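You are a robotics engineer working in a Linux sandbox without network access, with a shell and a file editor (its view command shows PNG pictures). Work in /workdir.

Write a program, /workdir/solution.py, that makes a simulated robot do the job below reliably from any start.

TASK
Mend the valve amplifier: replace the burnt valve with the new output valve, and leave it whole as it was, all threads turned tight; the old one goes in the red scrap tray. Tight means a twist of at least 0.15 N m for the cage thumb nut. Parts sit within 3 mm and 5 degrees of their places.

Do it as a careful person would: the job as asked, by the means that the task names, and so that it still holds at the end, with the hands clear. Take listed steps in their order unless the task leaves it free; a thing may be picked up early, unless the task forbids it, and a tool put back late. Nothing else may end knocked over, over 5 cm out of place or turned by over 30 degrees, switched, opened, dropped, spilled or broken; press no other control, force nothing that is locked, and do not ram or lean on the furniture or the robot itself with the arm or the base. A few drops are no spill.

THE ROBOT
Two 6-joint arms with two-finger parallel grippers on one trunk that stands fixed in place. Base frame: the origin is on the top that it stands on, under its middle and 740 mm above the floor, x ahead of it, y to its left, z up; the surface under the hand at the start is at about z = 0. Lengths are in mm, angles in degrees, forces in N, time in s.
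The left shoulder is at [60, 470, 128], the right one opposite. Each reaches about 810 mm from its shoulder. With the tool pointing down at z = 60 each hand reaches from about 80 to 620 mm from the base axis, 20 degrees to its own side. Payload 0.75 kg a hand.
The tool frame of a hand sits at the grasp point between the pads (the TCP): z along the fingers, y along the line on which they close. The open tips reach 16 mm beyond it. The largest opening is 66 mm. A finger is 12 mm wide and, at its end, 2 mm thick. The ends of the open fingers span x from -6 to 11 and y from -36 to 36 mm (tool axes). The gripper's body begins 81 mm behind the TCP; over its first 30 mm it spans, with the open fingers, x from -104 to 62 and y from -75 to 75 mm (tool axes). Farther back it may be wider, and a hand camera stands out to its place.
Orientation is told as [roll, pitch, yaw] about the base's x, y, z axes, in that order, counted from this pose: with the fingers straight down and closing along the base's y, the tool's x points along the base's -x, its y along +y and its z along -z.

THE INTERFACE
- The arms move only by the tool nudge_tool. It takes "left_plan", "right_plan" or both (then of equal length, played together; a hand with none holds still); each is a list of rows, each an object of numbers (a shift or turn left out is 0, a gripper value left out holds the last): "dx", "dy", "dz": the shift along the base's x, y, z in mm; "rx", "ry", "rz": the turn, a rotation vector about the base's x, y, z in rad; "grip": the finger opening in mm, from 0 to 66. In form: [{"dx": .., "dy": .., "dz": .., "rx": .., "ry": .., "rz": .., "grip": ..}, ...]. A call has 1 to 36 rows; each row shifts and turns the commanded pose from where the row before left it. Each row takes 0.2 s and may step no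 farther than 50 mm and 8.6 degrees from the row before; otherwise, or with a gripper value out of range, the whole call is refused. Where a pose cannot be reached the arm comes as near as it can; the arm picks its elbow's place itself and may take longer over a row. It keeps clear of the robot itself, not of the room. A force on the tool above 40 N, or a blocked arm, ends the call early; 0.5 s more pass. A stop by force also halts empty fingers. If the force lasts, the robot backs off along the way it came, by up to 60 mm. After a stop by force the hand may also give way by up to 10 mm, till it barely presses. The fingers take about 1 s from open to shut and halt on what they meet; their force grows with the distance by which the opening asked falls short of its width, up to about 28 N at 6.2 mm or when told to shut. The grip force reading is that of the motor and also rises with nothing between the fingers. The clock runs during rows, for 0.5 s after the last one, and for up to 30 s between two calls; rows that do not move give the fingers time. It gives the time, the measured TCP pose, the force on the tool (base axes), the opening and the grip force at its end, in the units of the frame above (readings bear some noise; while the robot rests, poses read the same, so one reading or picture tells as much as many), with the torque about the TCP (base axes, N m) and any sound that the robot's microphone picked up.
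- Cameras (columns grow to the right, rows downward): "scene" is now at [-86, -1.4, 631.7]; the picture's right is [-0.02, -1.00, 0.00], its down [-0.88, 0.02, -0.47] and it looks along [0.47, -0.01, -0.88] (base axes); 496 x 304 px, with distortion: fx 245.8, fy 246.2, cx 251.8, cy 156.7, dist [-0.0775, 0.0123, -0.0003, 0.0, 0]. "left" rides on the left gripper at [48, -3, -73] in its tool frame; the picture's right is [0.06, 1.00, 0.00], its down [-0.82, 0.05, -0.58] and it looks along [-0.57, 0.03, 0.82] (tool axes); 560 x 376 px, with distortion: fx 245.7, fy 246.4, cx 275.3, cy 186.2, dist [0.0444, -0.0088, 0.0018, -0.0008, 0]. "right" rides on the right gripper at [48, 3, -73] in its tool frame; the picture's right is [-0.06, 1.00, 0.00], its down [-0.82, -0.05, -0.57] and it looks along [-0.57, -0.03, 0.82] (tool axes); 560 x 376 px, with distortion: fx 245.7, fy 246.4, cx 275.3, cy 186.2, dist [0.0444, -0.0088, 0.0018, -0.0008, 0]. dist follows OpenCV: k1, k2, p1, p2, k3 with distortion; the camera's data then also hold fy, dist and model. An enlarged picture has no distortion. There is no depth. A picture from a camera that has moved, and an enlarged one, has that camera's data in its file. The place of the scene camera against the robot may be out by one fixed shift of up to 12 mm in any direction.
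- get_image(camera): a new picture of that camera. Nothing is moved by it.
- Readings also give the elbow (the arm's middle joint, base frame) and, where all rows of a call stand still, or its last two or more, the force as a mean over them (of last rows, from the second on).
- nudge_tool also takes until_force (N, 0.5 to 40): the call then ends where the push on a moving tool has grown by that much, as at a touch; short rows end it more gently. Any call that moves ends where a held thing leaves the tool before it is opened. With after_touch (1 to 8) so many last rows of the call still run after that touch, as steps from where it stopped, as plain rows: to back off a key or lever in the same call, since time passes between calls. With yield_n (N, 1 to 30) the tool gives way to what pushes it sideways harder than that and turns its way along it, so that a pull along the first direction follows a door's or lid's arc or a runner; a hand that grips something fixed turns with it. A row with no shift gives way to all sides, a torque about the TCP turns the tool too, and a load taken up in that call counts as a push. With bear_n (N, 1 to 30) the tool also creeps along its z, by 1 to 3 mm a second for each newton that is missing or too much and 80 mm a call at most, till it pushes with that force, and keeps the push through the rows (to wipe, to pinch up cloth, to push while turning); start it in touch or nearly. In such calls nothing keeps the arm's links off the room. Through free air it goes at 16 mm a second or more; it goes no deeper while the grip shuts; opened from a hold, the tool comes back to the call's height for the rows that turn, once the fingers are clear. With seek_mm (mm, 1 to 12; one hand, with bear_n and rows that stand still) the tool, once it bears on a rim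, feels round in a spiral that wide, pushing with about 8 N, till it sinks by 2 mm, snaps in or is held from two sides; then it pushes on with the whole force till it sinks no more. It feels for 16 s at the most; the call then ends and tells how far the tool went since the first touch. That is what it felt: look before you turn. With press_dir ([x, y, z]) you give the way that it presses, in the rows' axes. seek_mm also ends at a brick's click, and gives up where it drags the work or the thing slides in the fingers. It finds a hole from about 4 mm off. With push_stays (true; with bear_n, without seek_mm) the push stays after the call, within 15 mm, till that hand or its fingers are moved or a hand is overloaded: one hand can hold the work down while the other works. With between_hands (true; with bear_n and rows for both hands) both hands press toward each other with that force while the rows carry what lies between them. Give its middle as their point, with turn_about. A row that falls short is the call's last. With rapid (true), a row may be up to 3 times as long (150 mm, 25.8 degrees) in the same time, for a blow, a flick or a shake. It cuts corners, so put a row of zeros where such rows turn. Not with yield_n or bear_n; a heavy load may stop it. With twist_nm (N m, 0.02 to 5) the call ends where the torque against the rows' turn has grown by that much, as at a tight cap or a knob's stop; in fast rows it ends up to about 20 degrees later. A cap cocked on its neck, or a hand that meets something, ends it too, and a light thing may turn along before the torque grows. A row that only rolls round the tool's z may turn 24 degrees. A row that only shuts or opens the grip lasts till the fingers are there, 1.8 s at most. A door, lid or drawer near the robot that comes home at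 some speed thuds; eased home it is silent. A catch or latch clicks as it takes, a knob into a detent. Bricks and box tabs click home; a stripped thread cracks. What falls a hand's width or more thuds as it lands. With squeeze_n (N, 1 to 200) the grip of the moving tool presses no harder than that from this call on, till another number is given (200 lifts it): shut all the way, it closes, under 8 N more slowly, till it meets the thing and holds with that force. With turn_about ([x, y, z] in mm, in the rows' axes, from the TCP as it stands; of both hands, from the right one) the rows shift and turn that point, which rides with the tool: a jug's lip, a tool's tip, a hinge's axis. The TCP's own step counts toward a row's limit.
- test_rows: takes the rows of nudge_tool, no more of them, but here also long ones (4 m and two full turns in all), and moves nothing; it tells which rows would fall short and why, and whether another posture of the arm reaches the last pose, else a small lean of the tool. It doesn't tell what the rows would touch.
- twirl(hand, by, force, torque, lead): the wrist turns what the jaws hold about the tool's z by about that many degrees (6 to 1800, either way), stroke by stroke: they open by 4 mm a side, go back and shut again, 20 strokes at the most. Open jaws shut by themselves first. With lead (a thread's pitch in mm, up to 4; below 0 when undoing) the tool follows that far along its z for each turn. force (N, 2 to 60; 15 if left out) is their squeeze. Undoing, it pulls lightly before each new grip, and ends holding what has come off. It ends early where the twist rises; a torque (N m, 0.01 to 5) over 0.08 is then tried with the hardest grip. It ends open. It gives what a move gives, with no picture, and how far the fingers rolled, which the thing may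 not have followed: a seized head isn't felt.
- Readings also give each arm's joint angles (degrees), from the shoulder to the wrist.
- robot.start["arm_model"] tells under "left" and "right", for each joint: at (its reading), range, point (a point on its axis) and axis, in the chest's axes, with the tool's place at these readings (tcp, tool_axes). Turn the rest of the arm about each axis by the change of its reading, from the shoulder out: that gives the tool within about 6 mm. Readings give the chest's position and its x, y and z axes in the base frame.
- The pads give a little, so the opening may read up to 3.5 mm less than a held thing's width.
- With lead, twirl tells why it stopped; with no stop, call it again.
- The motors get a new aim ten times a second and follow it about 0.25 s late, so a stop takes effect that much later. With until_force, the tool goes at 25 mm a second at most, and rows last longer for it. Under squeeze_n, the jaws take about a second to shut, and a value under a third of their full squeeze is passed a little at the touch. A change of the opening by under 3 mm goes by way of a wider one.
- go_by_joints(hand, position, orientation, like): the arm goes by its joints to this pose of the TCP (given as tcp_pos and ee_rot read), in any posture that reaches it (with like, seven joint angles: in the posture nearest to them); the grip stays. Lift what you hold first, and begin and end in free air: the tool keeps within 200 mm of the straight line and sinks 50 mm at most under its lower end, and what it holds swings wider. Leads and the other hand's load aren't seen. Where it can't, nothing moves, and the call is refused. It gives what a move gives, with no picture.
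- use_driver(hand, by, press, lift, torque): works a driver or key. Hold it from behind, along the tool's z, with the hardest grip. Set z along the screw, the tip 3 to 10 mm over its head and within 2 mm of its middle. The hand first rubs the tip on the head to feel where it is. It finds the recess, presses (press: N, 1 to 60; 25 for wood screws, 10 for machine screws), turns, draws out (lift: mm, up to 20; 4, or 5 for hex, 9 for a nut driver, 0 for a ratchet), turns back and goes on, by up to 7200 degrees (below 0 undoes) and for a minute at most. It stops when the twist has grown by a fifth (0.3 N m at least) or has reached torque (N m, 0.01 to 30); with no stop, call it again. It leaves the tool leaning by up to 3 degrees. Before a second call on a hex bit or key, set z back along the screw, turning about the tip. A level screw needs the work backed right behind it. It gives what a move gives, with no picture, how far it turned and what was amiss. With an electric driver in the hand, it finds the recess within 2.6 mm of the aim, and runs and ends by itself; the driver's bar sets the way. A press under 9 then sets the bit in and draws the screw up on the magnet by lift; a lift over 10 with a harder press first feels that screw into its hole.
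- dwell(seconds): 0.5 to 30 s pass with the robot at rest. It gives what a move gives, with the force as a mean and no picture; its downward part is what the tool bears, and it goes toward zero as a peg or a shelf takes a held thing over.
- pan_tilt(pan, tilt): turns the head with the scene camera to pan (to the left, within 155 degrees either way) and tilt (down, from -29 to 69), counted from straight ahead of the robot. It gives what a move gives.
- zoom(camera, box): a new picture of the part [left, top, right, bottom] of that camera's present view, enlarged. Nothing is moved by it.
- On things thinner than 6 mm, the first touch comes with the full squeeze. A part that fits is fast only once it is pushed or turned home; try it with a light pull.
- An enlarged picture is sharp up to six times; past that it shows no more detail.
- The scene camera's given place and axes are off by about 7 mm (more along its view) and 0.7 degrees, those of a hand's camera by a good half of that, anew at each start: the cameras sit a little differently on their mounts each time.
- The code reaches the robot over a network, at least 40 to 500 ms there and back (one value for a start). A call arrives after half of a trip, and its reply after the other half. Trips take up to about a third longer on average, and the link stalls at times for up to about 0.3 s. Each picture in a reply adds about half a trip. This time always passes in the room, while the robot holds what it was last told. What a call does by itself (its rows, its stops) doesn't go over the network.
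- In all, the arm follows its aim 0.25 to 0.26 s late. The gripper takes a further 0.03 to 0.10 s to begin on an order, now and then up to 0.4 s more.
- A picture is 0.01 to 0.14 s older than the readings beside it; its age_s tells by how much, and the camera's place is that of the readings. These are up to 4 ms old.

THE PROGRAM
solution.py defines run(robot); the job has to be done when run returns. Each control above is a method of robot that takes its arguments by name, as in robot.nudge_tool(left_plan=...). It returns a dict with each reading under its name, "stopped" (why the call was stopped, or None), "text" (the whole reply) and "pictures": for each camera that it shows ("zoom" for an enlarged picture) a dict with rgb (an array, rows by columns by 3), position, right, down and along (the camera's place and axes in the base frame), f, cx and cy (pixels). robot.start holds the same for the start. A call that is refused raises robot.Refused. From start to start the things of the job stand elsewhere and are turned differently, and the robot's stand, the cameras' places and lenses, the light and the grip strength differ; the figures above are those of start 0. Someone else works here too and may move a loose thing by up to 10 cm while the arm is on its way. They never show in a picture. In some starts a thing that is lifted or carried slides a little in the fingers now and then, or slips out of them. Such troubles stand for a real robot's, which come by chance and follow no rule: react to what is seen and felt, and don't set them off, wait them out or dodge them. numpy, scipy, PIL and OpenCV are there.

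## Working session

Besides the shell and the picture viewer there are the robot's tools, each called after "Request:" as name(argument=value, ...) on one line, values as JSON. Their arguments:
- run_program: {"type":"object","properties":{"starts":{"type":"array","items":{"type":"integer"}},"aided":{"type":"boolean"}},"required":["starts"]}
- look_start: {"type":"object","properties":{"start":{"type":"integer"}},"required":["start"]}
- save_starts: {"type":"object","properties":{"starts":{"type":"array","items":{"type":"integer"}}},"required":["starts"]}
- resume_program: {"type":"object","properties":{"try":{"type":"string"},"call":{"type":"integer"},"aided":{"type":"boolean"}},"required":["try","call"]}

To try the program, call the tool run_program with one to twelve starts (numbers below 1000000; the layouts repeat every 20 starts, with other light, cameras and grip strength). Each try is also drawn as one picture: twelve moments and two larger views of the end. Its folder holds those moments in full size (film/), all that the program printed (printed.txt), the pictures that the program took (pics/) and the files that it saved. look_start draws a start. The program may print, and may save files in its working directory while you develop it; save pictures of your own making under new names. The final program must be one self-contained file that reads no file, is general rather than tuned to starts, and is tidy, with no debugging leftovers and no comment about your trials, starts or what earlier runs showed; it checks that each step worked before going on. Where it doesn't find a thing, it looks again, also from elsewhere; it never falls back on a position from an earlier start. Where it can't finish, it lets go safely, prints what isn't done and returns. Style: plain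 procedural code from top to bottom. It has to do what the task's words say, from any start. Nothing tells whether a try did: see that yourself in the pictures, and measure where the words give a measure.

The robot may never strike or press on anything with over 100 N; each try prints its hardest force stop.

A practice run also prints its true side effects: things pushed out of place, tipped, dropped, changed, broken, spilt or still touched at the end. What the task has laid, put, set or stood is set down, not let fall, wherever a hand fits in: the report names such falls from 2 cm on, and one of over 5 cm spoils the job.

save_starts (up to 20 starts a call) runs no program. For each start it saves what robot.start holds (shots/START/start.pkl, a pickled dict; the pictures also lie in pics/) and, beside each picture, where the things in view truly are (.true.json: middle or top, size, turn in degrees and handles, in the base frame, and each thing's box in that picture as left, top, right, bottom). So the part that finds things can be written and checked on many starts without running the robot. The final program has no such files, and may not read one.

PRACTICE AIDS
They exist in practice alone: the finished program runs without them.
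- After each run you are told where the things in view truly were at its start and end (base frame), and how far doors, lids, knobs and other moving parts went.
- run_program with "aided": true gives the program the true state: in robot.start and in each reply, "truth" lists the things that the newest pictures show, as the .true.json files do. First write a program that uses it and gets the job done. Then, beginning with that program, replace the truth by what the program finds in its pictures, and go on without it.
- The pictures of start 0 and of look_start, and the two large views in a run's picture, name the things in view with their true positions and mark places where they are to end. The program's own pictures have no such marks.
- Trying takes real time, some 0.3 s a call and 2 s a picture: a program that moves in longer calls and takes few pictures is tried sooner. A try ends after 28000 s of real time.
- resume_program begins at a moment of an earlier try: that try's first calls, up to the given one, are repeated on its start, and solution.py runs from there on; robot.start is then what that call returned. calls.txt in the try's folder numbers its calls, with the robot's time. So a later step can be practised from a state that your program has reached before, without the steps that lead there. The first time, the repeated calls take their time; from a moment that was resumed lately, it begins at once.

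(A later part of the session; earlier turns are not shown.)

Request:
run_program(starts=[400,401,402,403,404,407,408,409,413,415,417,418])

```text
start 400: the program ran to its end; ended at 1032 s after 438 calls; force stops 0; side effects: none; picture: runs/037_start400/film.png
truly, at the start (base frame, mm): valve cage middle [252.0, 50.0, 104.0], turned -90.0 degrees; output valve middle [252.0, 104.0, 100.0], turned -90.0 degrees; output valve middle [135.0, -181.0, 43.0], turned 143.0 degrees; rectifier valve middle [252.0, -4.0, 100.0], turned -90.0 degrees; cage thumb nut middle [252.0, 172.0, 68.0], turned -90.0 degrees; cage thumb nut middle [252.0, -72.0, 68.0], turned -90.0 degrees; burnt valve middle [252.0, 50.0, 100.0], turned -90.0 degrees; red scrap tray top [345.0, -225.0, 4.0], turned -90.0 degrees; amplifier chassis middle [293.0, 50.0, 62.0], turned -90.0 degrees; scrap tray middle [345.0, -225.0, 17.0], turned -90.0 degrees; valve holder middle [235.0, -270.0, 10.0], turned 0.0 degrees; leaflet middle [595.0, 81.0, 133.0], turned -95.0 degrees
truly, at the end (base frame, mm): valve cage middle [252.0, 50.0, 104.0], turned -90.0 degrees; output valve middle [252.0, 104.0, 100.0], turned -90.0 degrees; output valve middle [252.0, 50.0, 100.0], turned -90.0 degrees; rectifier valve middle [252.0, -4.0, 100.0], turned -90.0 degrees; cage thumb nut middle [252.0, 172.0, 67.0], turned -67.0 degrees; cage thumb nut middle [252.0, -72.0, 67.0], turned -113.0 degrees; burnt valve middle [332.0, -214.0, 20.0], turned 178.0 degrees; red scrap tray top [345.0, -224.0, 4.0], turned -90.0 degrees; valve holder middle [235.0, -270.0, 10.0], turned 0.0 degrees; scrap tray middle [345.0, -224.0, 17.0], turned -90.0 degrees; amplifier chassis middle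 [293.0, 50.0, 62.0], turned -90.0 degrees
taking the cage off: the cage slipped out of the fingers
laying the burnt valve in the tray: the burnt valve slipped out of the fingers
The amplifier is mended.

start 401: the program ran to its end; ended at 928 s after 473 calls; force stops 0; side effects: none; picture: runs/037_start401/film.png
truly, at the start (base frame, mm): valve cage middle [252.0, 50.0, 104.0], turned -90.0 degrees; output valve middle [252.0, 104.0, 100.0], turned -90.0 degrees; output valve middle [114.0, 111.0, 43.0], turned -36.0 degrees; rectifier valve middle [252.0, -4.0, 100.0], turned -90.0 degrees; cage thumb nut middle [252.0, 172.0, 68.0], turned -90.0 degrees; cage thumb nut middle [252.0, -72.0, 68.0], turned -90.0 degrees; burnt valve middle [252.0, 50.0, 100.0], turned -90.0 degrees; red scrap tray top [345.0, -225.0, 4.0], turned -90.0 degrees; amplifier chassis middle [293.0, 50.0, 62.0], turned -90.0 degrees; scrap tray middle [345.0, -225.0, 17.0], turned -90.0 degrees; valve holder middle [235.0, -270.0, 10.0], turned 0.0 degrees; leaflet middle [577.0, -54.0, 133.0], turned -97.0 degrees
truly, at the end (base frame, mm): valve cage middle [251.0, 50.0, 104.0], turned -90.0 degrees; output valve middle [252.0, 104.0, 100.0], turned -90.0 degrees; output valve middle [252.0, 50.0, 100.0], turned -90.0 degrees; rectifier valve middle [252.0, -4.0, 100.0], turned -90.0 degrees; cage thumb nut middle [252.0, 172.0, 67.0], turned -73.0 degrees; cage thumb nut middle [252.0, -72.0, 67.0], turned -18.0 degrees; burnt valve middle [344.0, -223.0, 19.0], turned 170.0 degrees; red scrap tray top [345.0, -225.0, 4.0], turned -90.0 degrees; valve holder middle [235.0, -270.0, 10.0], turned 0.0 degrees; scrap tray middle [345.0, -225.0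, 17.0], turned -90.0 degrees; amplifier chassis middle [293.0, 50.0, 62.0], turned -90.0 degrees
taking the cage off: the cage slipped out of the fingers
taking the cage off: the cage is not where it was
fitting the new valve: the new valve slipped out of the fingers
The amplifier is mended.

start 402: the program ran to its end; ended at 740 s after 411 calls; force stops 0; side effects: none; picture: runs/037_start402/film.png
truly, at the start (base frame, mm): valve cage middle [202.0, 100.0, 104.0], turned -90.0 degrees; output valve middle [202.0, 154.0, 100.0], turned -90.0 degrees; output valve middle [42.0, 138.0, 43.0], turned 111.0 degrees; rectifier valve middle [202.0, 46.0, 100.0], turned -90.0 degrees; cage thumb nut middle [202.0, 222.0, 68.0], turned -90.0 degrees; cage thumb nut middle [202.0, -22.0, 68.0], turned -90.0 degrees; burnt valve middle [202.0, 100.0, 100.0], turned -90.0 degrees; red scrap tray top [295.0, -175.0, 4.0], turned -90.0 degrees; amplifier chassis middle [243.0, 100.0, 62.0], turned -90.0 degrees; leaflet middle [524.0, 91.0, 133.0], turned -86.0 degrees; valve holder middle [185.0, -220.0, 10.0], turned 0.0 degrees; scrap tray middle [295.0, -175.0, 17.0], turned -90.0 degrees
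truly, at the end (base frame, mm): valve cage middle [202.0, 333.0, 55.0], turned -101.0 degrees; output valve middle [202.0, 154.0, 100.0], turned -90.0 degrees; output valve middle [202.0, 100.0, 100.0], turned -90.0 degrees; rectifier valve middle [202.0, 46.0, 100.0], turned -90.0 degrees; cage thumb nut middle [272.0, 312.0, 10.0], turned -55.0 degrees; cage thumb nut middle [112.0, -86.0, 10.0], turned -22.0 degrees; burnt valve middle [294.0, -172.0, 19.0], turned 169.0 degrees; red scrap tray top [295.0, -175.0, 4.0], turned -90.0 degrees; valve holder middle [185.0, -220.0, 10.0], turned 0.0 degrees; scrap tray middle [295.0, -175.0, 17.0], turned -90.0 degrees; amplifier chassis middle [243.0, 100.0, 62.0], turned -90.0 degrees; leaflet middle [524.0, 91.0, 133.0], turned -86.0 degrees
putting the cage back: the cage slipped out of the fingers
putting the cage back: the cage is nowhere to be seen
putting the cage back: the cage lies out of reach
putting the cage back: the cage lies out of reach
putting the cage back: the cage lies out of reach
putting the cage back: the fingers did not get the cage
putting the cage back: the cage is not where it was
Not done: putting the cage back, putting the thumb nuts on, tightening the thumb nuts, the last check.

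start 403: the program ran to its end; ended at 981 s after 453 calls; force stops 0; side effects: none; picture: runs/037_start403/film.png
truly, at the start (base frame, mm): valve cage middle [252.0, 50.0, 104.0], turned -90.0 degrees; output valve middle [252.0, 104.0, 100.0], turned -90.0 degrees; output valve middle [114.0, 8.0, 43.0], turned 144.0 degrees; rectifier valve middle [252.0, -4.0, 100.0], turned -90.0 degrees; cage thumb nut middle [252.0, 172.0, 68.0], turned -90.0 degrees; cage thumb nut middle [252.0, -72.0, 68.0], turned -90.0 degrees; burnt valve middle [252.0, 50.0, 100.0], turned -90.0 degrees; red scrap tray top [345.0, -225.0, 4.0], turned -90.0 degrees; amplifier chassis middle [293.0, 50.0, 62.0], turned -90.0 degrees; scrap tray middle [345.0, -225.0, 17.0], turned -90.0 degrees; leaflet middle [532.0, -54.0, 133.0], turned -89.0 degrees; valve holder middle [235.0, -270.0, 10.0], turned 0.0 degrees
truly, at the end (base frame, mm): valve cage middle [251.0, 50.0, 104.0], turned -90.0 degrees; output valve middle [252.0, 104.0, 100.0], turned -90.0 degrees; output valve middle [114.0, 8.0, 43.0], turned 144.0 degrees; rectifier valve middle [252.0, -4.0, 100.0], turned -90.0 degrees; cage thumb nut middle [229.0, 262.0, 10.0], turned 0.0 degrees; cage thumb nut middle [63.0, -134.0, 10.0], turned -88.0 degrees; burnt valve middle [252.0, 50.0, 100.0], turned -90.0 degrees; red scrap tray top [345.0, -225.0, 4.0], turned -90.0 degrees; valve holder middle [235.0, -270.0, 10.0], turned 0.0 degrees; scrap tray middle [345.0, -225.0, 17.0], turned -90.0 degrees; amplifier chassis middle [293.0, 50.0, 62.0], turned -90.0 degrees; leaflet middle [532.0, -54.0, 133.0], turned -89.0 degrees
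undoing the thumb nuts: the right nut slipped out of the fingers
taking the cage off: the cage slipped out of the fingers
taking the cage off: the cage lies out of reach
taking the cage off: the cage lies out of reach
taking the cage off: the cage is nowhere to be seen
taking the cage off: the cage is nowhere to be seen
taking the cage off: the cage is nowhere to be seen
taking the cage off: the cage is nowhere to be seen
Not done: taking the cage off, laying the burnt valve in the tray, fitting the new valve, putting the cage back, putting the thumb nuts on, tightening the thumb nuts, the last check.

start 404: the program ran to its end; ended at 684 s after 324 calls; force stops 0; side effects: none; picture: runs/037_start404/film.png
truly, at the start (base frame, mm): valve cage middle [202.0, 100.0, 104.0], turned -90.0 degrees; output valve middle [202.0, 154.0, 100.0], turned -90.0 degrees; output valve middle [60.0, 93.0, 43.0], turned -83.0 degrees; rectifier valve middle [202.0, 46.0, 100.0], turned -90.0 degrees; cage thumb nut middle [202.0, 222.0, 68.0], turned -90.0 degrees; cage thumb nut middle [202.0, -22.0, 68.0], turned -90.0 degrees; burnt valve middle [202.0, 100.0, 100.0], turned -90.0 degrees; red scrap tray top [295.0, -175.0, 4.0], turned -90.0 degrees; amplifier chassis middle [243.0, 100.0, 62.0], turned -90.0 degrees; leaflet middle [520.0, 64.0, 133.0], turned -82.0 degrees; valve holder middle [185.0, -220.0, 10.0], turned 0.0 degrees; scrap tray middle [295.0, -175.0, 17.0], turned -90.0 degrees
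truly, at the end (base frame, mm): valve cage middle [93.0, 249.0, 57.0], turned 8.0 degrees; output valve middle [202.0, 154.0, 100.0], turned -90.0 degrees; output valve middle [60.0, 93.0, 43.0], turned -83.0 degrees; rectifier valve middle [202.0, 46.0, 100.0], turned -90.0 degrees; cage thumb nut middle [242.0, 312.0, 10.0], turned -52.0 degrees; cage thumb nut middle [116.0, -89.0, 10.0], turned -6.0 degrees; burnt valve middle [202.0, 100.0, 100.0], turned -90.0 degrees; red scrap tray top [295.0, -175.0, 4.0], turned -90.0 degrees; valve holder middle [185.0, -220.0, 10.0], turned 0.0 degrees; scrap tray middle [295.0, -175.0, 17.0], turned -90.0 degrees; amplifier chassis middle [243.0, 100.0, 62.0], turned -90.0 degrees; leaflet middle [520.0, 64.0, 133.0], turned -82.0 degrees
taking the cage off: the cage slipped out of the fingers
taking the cage off: the cage is nowhere to be seen
taking the cage off: the cage is nowhere to be seen
taking the cage off: the cage is nowhere to be seen
taking the cage off: the cage is nowhere to be seen
taking the cage off: the cage is nowhere to be seen
taking the cage off: the cage is nowhere to be seen
Not done: taking the cage off, laying the burnt valve in the tray, fitting the new valve, putting the cage back, putting the thumb nuts on, tightening the thumb nuts, the last check.

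start 407: the program ran to its end; ended at 784 s after 313 calls; force stops 0; side effects: none; picture: runs/037_start407/film.png
truly, at the start (base frame, mm): valve cage middle [152.0, 0.0, 104.0], turned -90.0 degrees; output valve middle [152.0, 54.0, 100.0], turned -90.0 degrees; output valve middle [41.0, -135.0, 43.0], turned 90.0 degrees; rectifier valve middle [152.0, -54.0, 100.0], turned -90.0 degrees; cage thumb nut middle [152.0, 122.0, 68.0], turned -90.0 degrees; cage thumb nut middle [152.0, -122.0, 68.0], turned -90.0 degrees; burnt valve middle [152.0, 0.0, 100.0], turned -90.0 degrees; red scrap tray top [245.0, -275.0, 4.0], turned -90.0 degrees; scrap tray middle [245.0, -275.0, 17.0], turned -90.0 degrees; valve holder middle [135.0, -320.0, 10.0], turned 0.0 degrees
truly, at the end (base frame, mm): valve cage middle [151.0, 0.0, 104.0], turned -90.0 degrees; output valve middle [152.0, 54.0, 100.0], turned -90.0 degrees; output valve middle [41.0, -135.0, 43.0], turned 90.0 degrees; rectifier valve middle [152.0, -54.0, 100.0], turned -90.0 degrees; cage thumb nut middle [128.0, 212.0, 10.0], turned -67.0 degrees; cage thumb nut middle [80.0, -188.0, 10.0], turned -5.0 degrees; burnt valve middle [152.0, 0.0, 100.0], turned -90.0 degrees; red scrap tray top [245.0, -275.0, 4.0], turned -90.0 degrees; scrap tray middle [245.0, -275.0, 17.0], turned -90.0 degrees; valve holder middle [135.0, -320.0, 10.0], turned 0.0 degrees; leaflet middle [454.0, 48.0, 133.0], turned -77.0 degrees; amplifier chassis middle [193.0, 0.0, 62.0], turned -90.0 degrees
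taking the cage off: the cage slipped out of the fingers
taking the cage off: the cage is nowhere to be seen
taking the cage off: the cage is nowhere to be seen
taking the cage off: the cage is nowhere to be seen
taking the cage off: the cage is nowhere to be seen
taking the cage off: the cage is nowhere to be seen
taking the cage off: the cage is nowhere to be seen
Not done: taking the cage off, laying the burnt valve in the tray, fitting the new valve, putting the cage back, putting the thumb nuts on, tightening the thumb nuts, the last check.

start 408: the program ran to its end; ended at 1129 s after 460 calls; force stops 0; side effects: none; picture: runs/037_start408/film.png
truly, at the start (base frame, mm): valve cage middle [202.0, 50.0, 104.0], turned -90.0 degrees; output valve middle [202.0, 104.0, 100.0], turned -90.0 degrees; output valve middle [5.0, -183.0, 43.0], turned 43.0 degrees; rectifier valve middle [202.0, -4.0, 100.0], turned -90.0 degrees; cage thumb nut middle [202.0, 172.0, 68.0], turned -90.0 degrees; cage thumb nut middle [202.0, -72.0, 68.0], turned -90.0 degrees; burnt valve middle [202.0, 50.0, 100.0], turned -90.0 degrees; red scrap tray top [295.0, -225.0, 4.0], turned -90.0 degrees; amplifier chassis middle [243.0, 50.0, 62.0], turned -90.0 degrees; scrap tray middle [295.0, -225.0, 17.0], turned -90.0 degrees; leaflet middle [514.0, -5.0, 133.0], turned -84.0 degrees; valve holder middle [185.0, -270.0, 10.0], turned 0.0 degrees
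truly, at the end (base frame, mm): valve cage middle [203.0, 51.0, 104.0], turned -90.0 degrees; output valve middle [202.0, 104.0, 100.0], turned -90.0 degrees; output valve middle [5.0, -183.0, 43.0], turned 43.0 degrees; rectifier valve middle [202.0, -4.0, 100.0], turned -90.0 degrees; cage thumb nut middle [224.0, 263.0, 10.0], turned -18.0 degrees; cage thumb nut middle [115.0, -138.0, 10.0], turned -11.0 degrees; burnt valve middle [202.0, 50.0, 100.0], turned -90.0 degrees; red scrap tray top [295.0, -225.0, 4.0], turned -90.0 degrees; valve holder middle [185.0, -270.0, 10.0], turned 0.0 degrees; scrap tray middle [295.0, -225.0, 17.0], turned -90.0 degrees; amplifier chassis middle [243.0, 50.0, 62.0], turned -90.0 degrees; leaflet middle [514.0, -5.0, 133.0], turned -84.0 degrees
taking the cage off: the cage slipped out of the fingers
taking the cage off: the cage is not where it was
taking the cage off: the cage is not where it was
taking the cage off: a pose is out of reach
taking the cage off: the cage is not where it was
taking the cage off: the cage lies out of reach
taking the cage off: the cage is not where it was
letting go: a pose is out of reach
Not done: taking the cage off, laying the burnt valve in the tray, fitting the new valve, putting the cage back, putting the thumb nuts on, tightening the thumb nuts, the last check.

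start 409: the program ran to its end; ended at 616 s after 285 calls; force stops 0; side effects: va burnt was dropped, not set down; picture: runs/037_start409/film.png
truly, at the start (base frame, mm): valve cage middle [152.0, 50.0, 104.0], turned -90.0 degrees; output valve middle [152.0, 104.0, 100.0], turned -90.0 degrees; output valve middle [41.0, 115.0, 43.0], turned 72.0 degrees; rectifier valve middle [152.0, -4.0, 100.0], turned -90.0 degrees; cage thumb nut middle [152.0, 172.0, 68.0], turned -90.0 degrees; cage thumb nut middle [152.0, -72.0, 68.0], turned -90.0 degrees; burnt valve middle [152.0, 50.0, 100.0], turned -90.0 degrees; red scrap tray top [245.0, -225.0, 4.0], turned -90.0 degrees; amplifier chassis middle [193.0, 50.0, 62.0], turned -90.0 degrees; leaflet middle [430.0, 23.0, 133.0], turned -86.0 degrees; scrap tray middle [245.0, -225.0, 17.0], turned -90.0 degrees; valve holder middle [135.0, -270.0, 10.0], turned 0.0 degrees
truly, at the end (base frame, mm): valve cage middle [321.0, 420.0, 48.0], turned -90.0 degrees; output valve middle [152.0, 104.0, 100.0], turned -90.0 degrees; output valve middle [41.0, 115.0, 43.0], turned 72.0 degrees; rectifier valve middle [152.0, -4.0, 100.0], turned -90.0 degrees; cage thumb nut middle [127.0, 232.0, 10.0], turned 100.0 degrees; cage thumb nut middle [66.0, -139.0, 10.0], turned -135.0 degrees; burnt valve middle [82.0, 32.0, 16.0], turned 107.0 degrees; red scrap tray top [245.0, -225.0, 4.0], turned -90.0 degrees; scrap tray middle [245.0, -225.0, 17.0], turned -90.0 degrees; valve holder middle [135.0, -270.0, 10.0], turned 0.0 degrees; amplifier chassis middle [193.0, 50.0, 62.0], turned -90.0 degrees; leaflet middle [430.0, 23.0, 133.0], turned -86.0 degrees
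laying the burnt valve in the tray: the burnt valve slipped out of the fingers
laying the burnt valve in the tray: the burnt valve is out of reach
laying the burnt valve in the tray: the burnt valve is out of reach
laying the burnt valve in the tray: the burnt valve is out of reach
laying the burnt valve in the tray: the burnt valve is out of reach
laying the burnt valve in the tray: the burnt valve is out of reach
laying the burnt valve in the tray: the burnt valve is out of reach
Not done: laying the burnt valve in the tray, fitting the new valve, putting the cage back, putting the thumb nuts on, tightening the thumb nuts, the last check.

start 413: the program ran to its end; ended at 749 s after 376 calls; force stops 0; side effects: none; picture: runs/037_start413/film.png
truly, at the start (base frame, mm): valve cage middle [252.0, 100.0, 104.0], turned -90.0 degrees; output valve middle [252.0, 154.0, 100.0], turned -90.0 degrees; output valve middle [116.0, -114.0, 43.0], turned 74.0 degrees; rectifier valve middle [252.0, 46.0, 100.0], turned -90.0 degrees; cage thumb nut middle [252.0, 222.0, 68.0], turned -90.0 degrees; cage thumb nut middle [252.0, -22.0, 68.0], turned -90.0 degrees; burnt valve middle [252.0, 100.0, 100.0], turned -90.0 degrees; red scrap tray top [345.0, -175.0, 4.0], turned -90.0 degrees; amplifier chassis middle [293.0, 100.0, 62.0], turned -90.0 degrees; scrap tray middle [345.0, -175.0, 17.0], turned -90.0 degrees; valve holder middle [235.0, -220.0, 10.0], turned 0.0 degrees; leaflet middle [557.0, 191.0, 133.0], turned -106.0 degrees
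truly, at the end (base frame, mm): valve cage middle [252.0, 99.0, 104.0], turned -90.0 degrees; output valve middle [252.0, 154.0, 100.0], turned -90.0 degrees; output valve middle [116.0, -114.0, 43.0], turned 74.0 degrees; rectifier valve middle [252.0, 46.0, 100.0], turned -90.0 degrees; cage thumb nut middle [245.0, 311.0, 10.0], turned -2.0 degrees; cage thumb nut middle [229.0, -88.0, 10.0], turned 136.0 degrees; burnt valve middle [252.0, 100.0, 100.0], turned -90.0 degrees; red scrap tray top [345.0, -175.0, 4.0], turned -90.0 degrees; valve holder middle [235.0, -220.0, 10.0], turned 0.0 degrees; scrap tray middle [345.0, -175.0, 17.0], turned -90.0 degrees; amplifier chassis middle [293.0, 100.0, 62.0], turned -90.0 degrees; leaflet middle [557.0, 191.0, 133.0], turned -106.0 degrees
taking the cage off: the cage slipped out of the fingers
taking the cage off: the cage is nowhere to be seen
taking the cage off: the cage lies out of reach
taking the cage off: the cage lies out of reach
taking the cage off: the cage lies out of reach
taking the cage off: the cage lies out of reach
taking the cage off: the cage lies out of reach
Not done: taking the cage off, laying the burnt valve in the tray, fitting the new valve, putting the cage back, putting the thumb nuts on, tightening the thumb nuts, the last check.

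start 415: the program ran to its end; ended at 612 s after 289 calls; force stops 0; side effects: none; picture: runs/037_start415/film.png
truly, at the start (base frame, mm): valve cage middle [152.0, 100.0, 104.0], turned -90.0 degrees; output valve middle [152.0, 154.0, 100.0], turned -90.0 degrees; output valve middle [63.0, 90.0, 43.0], turned -73.0 degrees; rectifier valve middle [152.0, 46.0, 100.0], turned -90.0 degrees; cage thumb nut middle [152.0, 222.0, 68.0], turned -90.0 degrees; cage thumb nut middle [152.0, -22.0, 68.0], turned -90.0 degrees; burnt valve middle [152.0, 100.0, 100.0], turned -90.0 degrees; red scrap tray top [245.0, -175.0, 4.0], turned -90.0 degrees; leaflet middle [422.0, 226.0, 133.0], turned -97.0 degrees; valve holder middle [135.0, -220.0, 10.0], turned 0.0 degrees; scrap tray middle [245.0, -175.0, 17.0], turned -90.0 degrees
truly, at the end (base frame, mm): valve cage middle [291.0, 582.0, 48.0], turned -90.0 degrees; output valve middle [152.0, 154.0, 100.0], turned -90.0 degrees; output valve middle [63.0, 90.0, 43.0], turned -73.0 degrees; rectifier valve middle [152.0, 46.0, 100.0], turned -90.0 degrees; cage thumb nut middle [49.0, 216.0, 10.0], turned -133.0 degrees; cage thumb nut middle [64.0, -104.0, 10.0], turned -159.0 degrees; burnt valve middle [191.0, 11.0, 72.0], turned -99.0 degrees; red scrap tray top [245.0, -175.0, 4.0], turned -90.0 degrees; leaflet middle [422.0, 226.0, 133.0], turned -97.0 degrees; scrap tray middle [245.0, -175.0, 17.0], turned -90.0 degrees; valve holder middle [135.0, -220.0, 10.0], turned 0.0 degrees; amplifier chassis middle [193.0, 100.0, 62.0], turned -90.0 degrees
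laying the burnt valve in the tray: the burnt valve slipped out of the fingers
laying the burnt valve in the tray: the burnt valve is out of reach
laying the burnt valve in the tray: the burnt valve is out of reach
laying the burnt valve in the tray: the burnt valve is out of reach
laying the burnt valve in the tray: the burnt valve is out of reach
laying the burnt valve in the tray: the burnt valve is out of reach
laying the burnt valve in the tray: the burnt valve is out of reach
Not done: laying the burnt valve in the tray, fitting the new valve, putting the cage back, putting the thumb nuts on, tightening the thumb nuts, the last check.

start 417: the program ran to its end; ended at 1261 s after 534 calls; force stops 0; side effects: none; picture: runs/037_start417/film.png
truly, at the start (base frame, mm): valve cage middle [252.0, 50.0, 104.0], turned -90.0 degrees; output valve middle [252.0, 104.0, 100.0], turned -90.0 degrees; output valve middle [139.0, -160.0, 43.0], turned 107.0 degrees; rectifier valve middle [252.0, -4.0, 100.0], turned -90.0 degrees; cage thumb nut middle [252.0, 172.0, 68.0], turned -90.0 degrees; cage thumb nut middle [252.0, -72.0, 68.0], turned -90.0 degrees; burnt valve middle [252.0, 50.0, 100.0], turned -90.0 degrees; red scrap tray top [345.0, -225.0, 4.0], turned -90.0 degrees; amplifier chassis middle [293.0, 50.0, 62.0], turned -90.0 degrees; scrap tray middle [345.0, -225.0, 17.0], turned -90.0 degrees; valve holder middle [235.0, -270.0, 10.0], turned 0.0 degrees; leaflet middle [541.0, -75.0, 133.0], turned -86.0 degrees
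truly, at the end (base frame, mm): valve cage middle [274.0, 295.0, 81.0], turned -90.0 degrees; output valve middle [252.0, 104.0, 100.0], turned -90.0 degrees; output valve middle [139.0, -160.0, 43.0], turned 107.0 degrees; rectifier valve middle [252.0, -4.0, 100.0], turned -90.0 degrees; cage thumb nut middle [227.0, 262.0, 10.0], turned -67.0 degrees; cage thumb nut middle [227.0, -137.0, 10.0], turned 140.0 degrees; burnt valve middle [252.0, 50.0, 100.0], turned -90.0 degrees; red scrap tray top [345.0, -225.0, 4.0], turned -90.0 degrees; valve holder middle [235.0, -270.0, 10.0], turned 0.0 degrees; scrap tray middle [345.0, -225.0, 17.0], turned -90.0 degrees; amplifier chassis middle [293.0, 50.0, 62.0], turned -90.0 degrees; leaflet middle [541.0, -75.0, 133.0], turned -86.0 degrees
taking the cage off: the cage slipped out of the fingers
taking the cage off: the cage lies out of reach
taking the cage off: the cage lies out of reach
taking the cage off: the cage lies out of reach
taking the cage off: the cage lies out of reach
taking the cage off: the cage lies out of reach
taking the cage off: the cage lies out of reach
Not done: taking the cage off, laying the burnt valve in the tray, fitting the new valve, putting the cage back, putting the thumb nuts on, tightening the thumb nuts, the last check.

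start 418: the program ran to its end; ended at 574 s after 303 calls; force stops 0; side effects: va burnt was dropped, not set down; picture: runs/037_start418/film.png
truly, at the start (base frame, mm): valve cage middle [252.0, 100.0, 104.0], turned -90.0 degrees; output valve middle [252.0, 154.0, 100.0], turned -90.0 degrees; output valve middle [106.0, -61.0, 15.0], turned -172.0 degrees; rectifier valve middle [252.0, 46.0, 100.0], turned -90.0 degrees; cage thumb nut middle [252.0, 222.0, 68.0], turned -90.0 degrees; cage thumb nut middle [252.0, -22.0, 68.0], turned -90.0 degrees; burnt valve middle [252.0, 100.0, 100.0], turned -90.0 degrees; red scrap tray top [345.0, -175.0, 4.0], turned -90.0 degrees; amplifier chassis middle [293.0, 100.0, 62.0], turned -90.0 degrees; leaflet middle [540.0, 152.0, 133.0], turned -81.0 degrees; valve holder middle [143.0, -224.0, 10.0], turned 10.0 degrees; scrap tray middle [345.0, -175.0, 17.0], turned -90.0 degrees
truly, at the end (base frame, mm): valve cage middle [324.0, 440.0, 48.0], turned -90.0 degrees; output valve middle [252.0, 154.0, 100.0], turned -90.0 degrees; output valve middle [106.0, -61.0, 15.0], turned -172.0 degrees; rectifier valve middle [252.0, 46.0, 100.0], turned -90.0 degrees; cage thumb nut middle [243.0, 311.0, 10.0], turned 9.0 degrees; cage thumb nut middle [227.0, -102.0, 10.0], turned -3.0 degrees; burnt valve middle [322.0, -17.0, 71.0], turned -166.0 degrees; red scrap tray top [345.0, -175.0, 4.0], turned -90.0 degrees; valve holder middle [143.0, -224.0, 10.0], turned 10.0 degrees; scrap tray middle [345.0, -175.0, 17.0], turned -90.0 degrees; amplifier chassis middle [293.0, 100.0, 62.0], turned -90.0 degrees; leaflet middle [540.0, 152.0, 133.0], turned -81.0 degrees
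undoing the thumb nuts: the right nut slipped out of the fingers
laying the burnt valve in the tray: the burnt valve slipped out of the fingers
laying the burnt valve in the tray: the burnt valve is out of reach
laying the burnt valve in the tray: the burnt valve is out of reach
laying the burnt valve in the tray: the burnt valve is out of reach
laying the burnt valve in the tray: the burnt valve is out of reach
laying the burnt valve in the tray: the burnt valve is out of reach
laying the burnt valve in the tray: the burnt valve is out of reach
Not done: laying the burnt valve in the tray, fitting the new valve, putting the cage back, putting the thumb nuts on, tightening the thumb nuts, the last check.
```

```bash
cd /workdir; wc -l dev/p*.py; cat dev/p1.py
```

```text
  399 dev/p1_base.py
  174 dev/p2_arm.py
  253 dev/p3_move.py
  301 dev/p4_see.py
  743 dev/p5_job.py
 1870 totalcat: dev/p1.py: No such file or directory
```

```bash
cd /workdir; cat dev/p2.py dev/p3.py
```

```text
cat: dev/p2.py: No such file or directory
cat: dev/p3.py: No such file or directory
```

```bash
cd /workdir; cat dev/p4.py
```

```text
cat: dev/p4.py: No such file or directory
```

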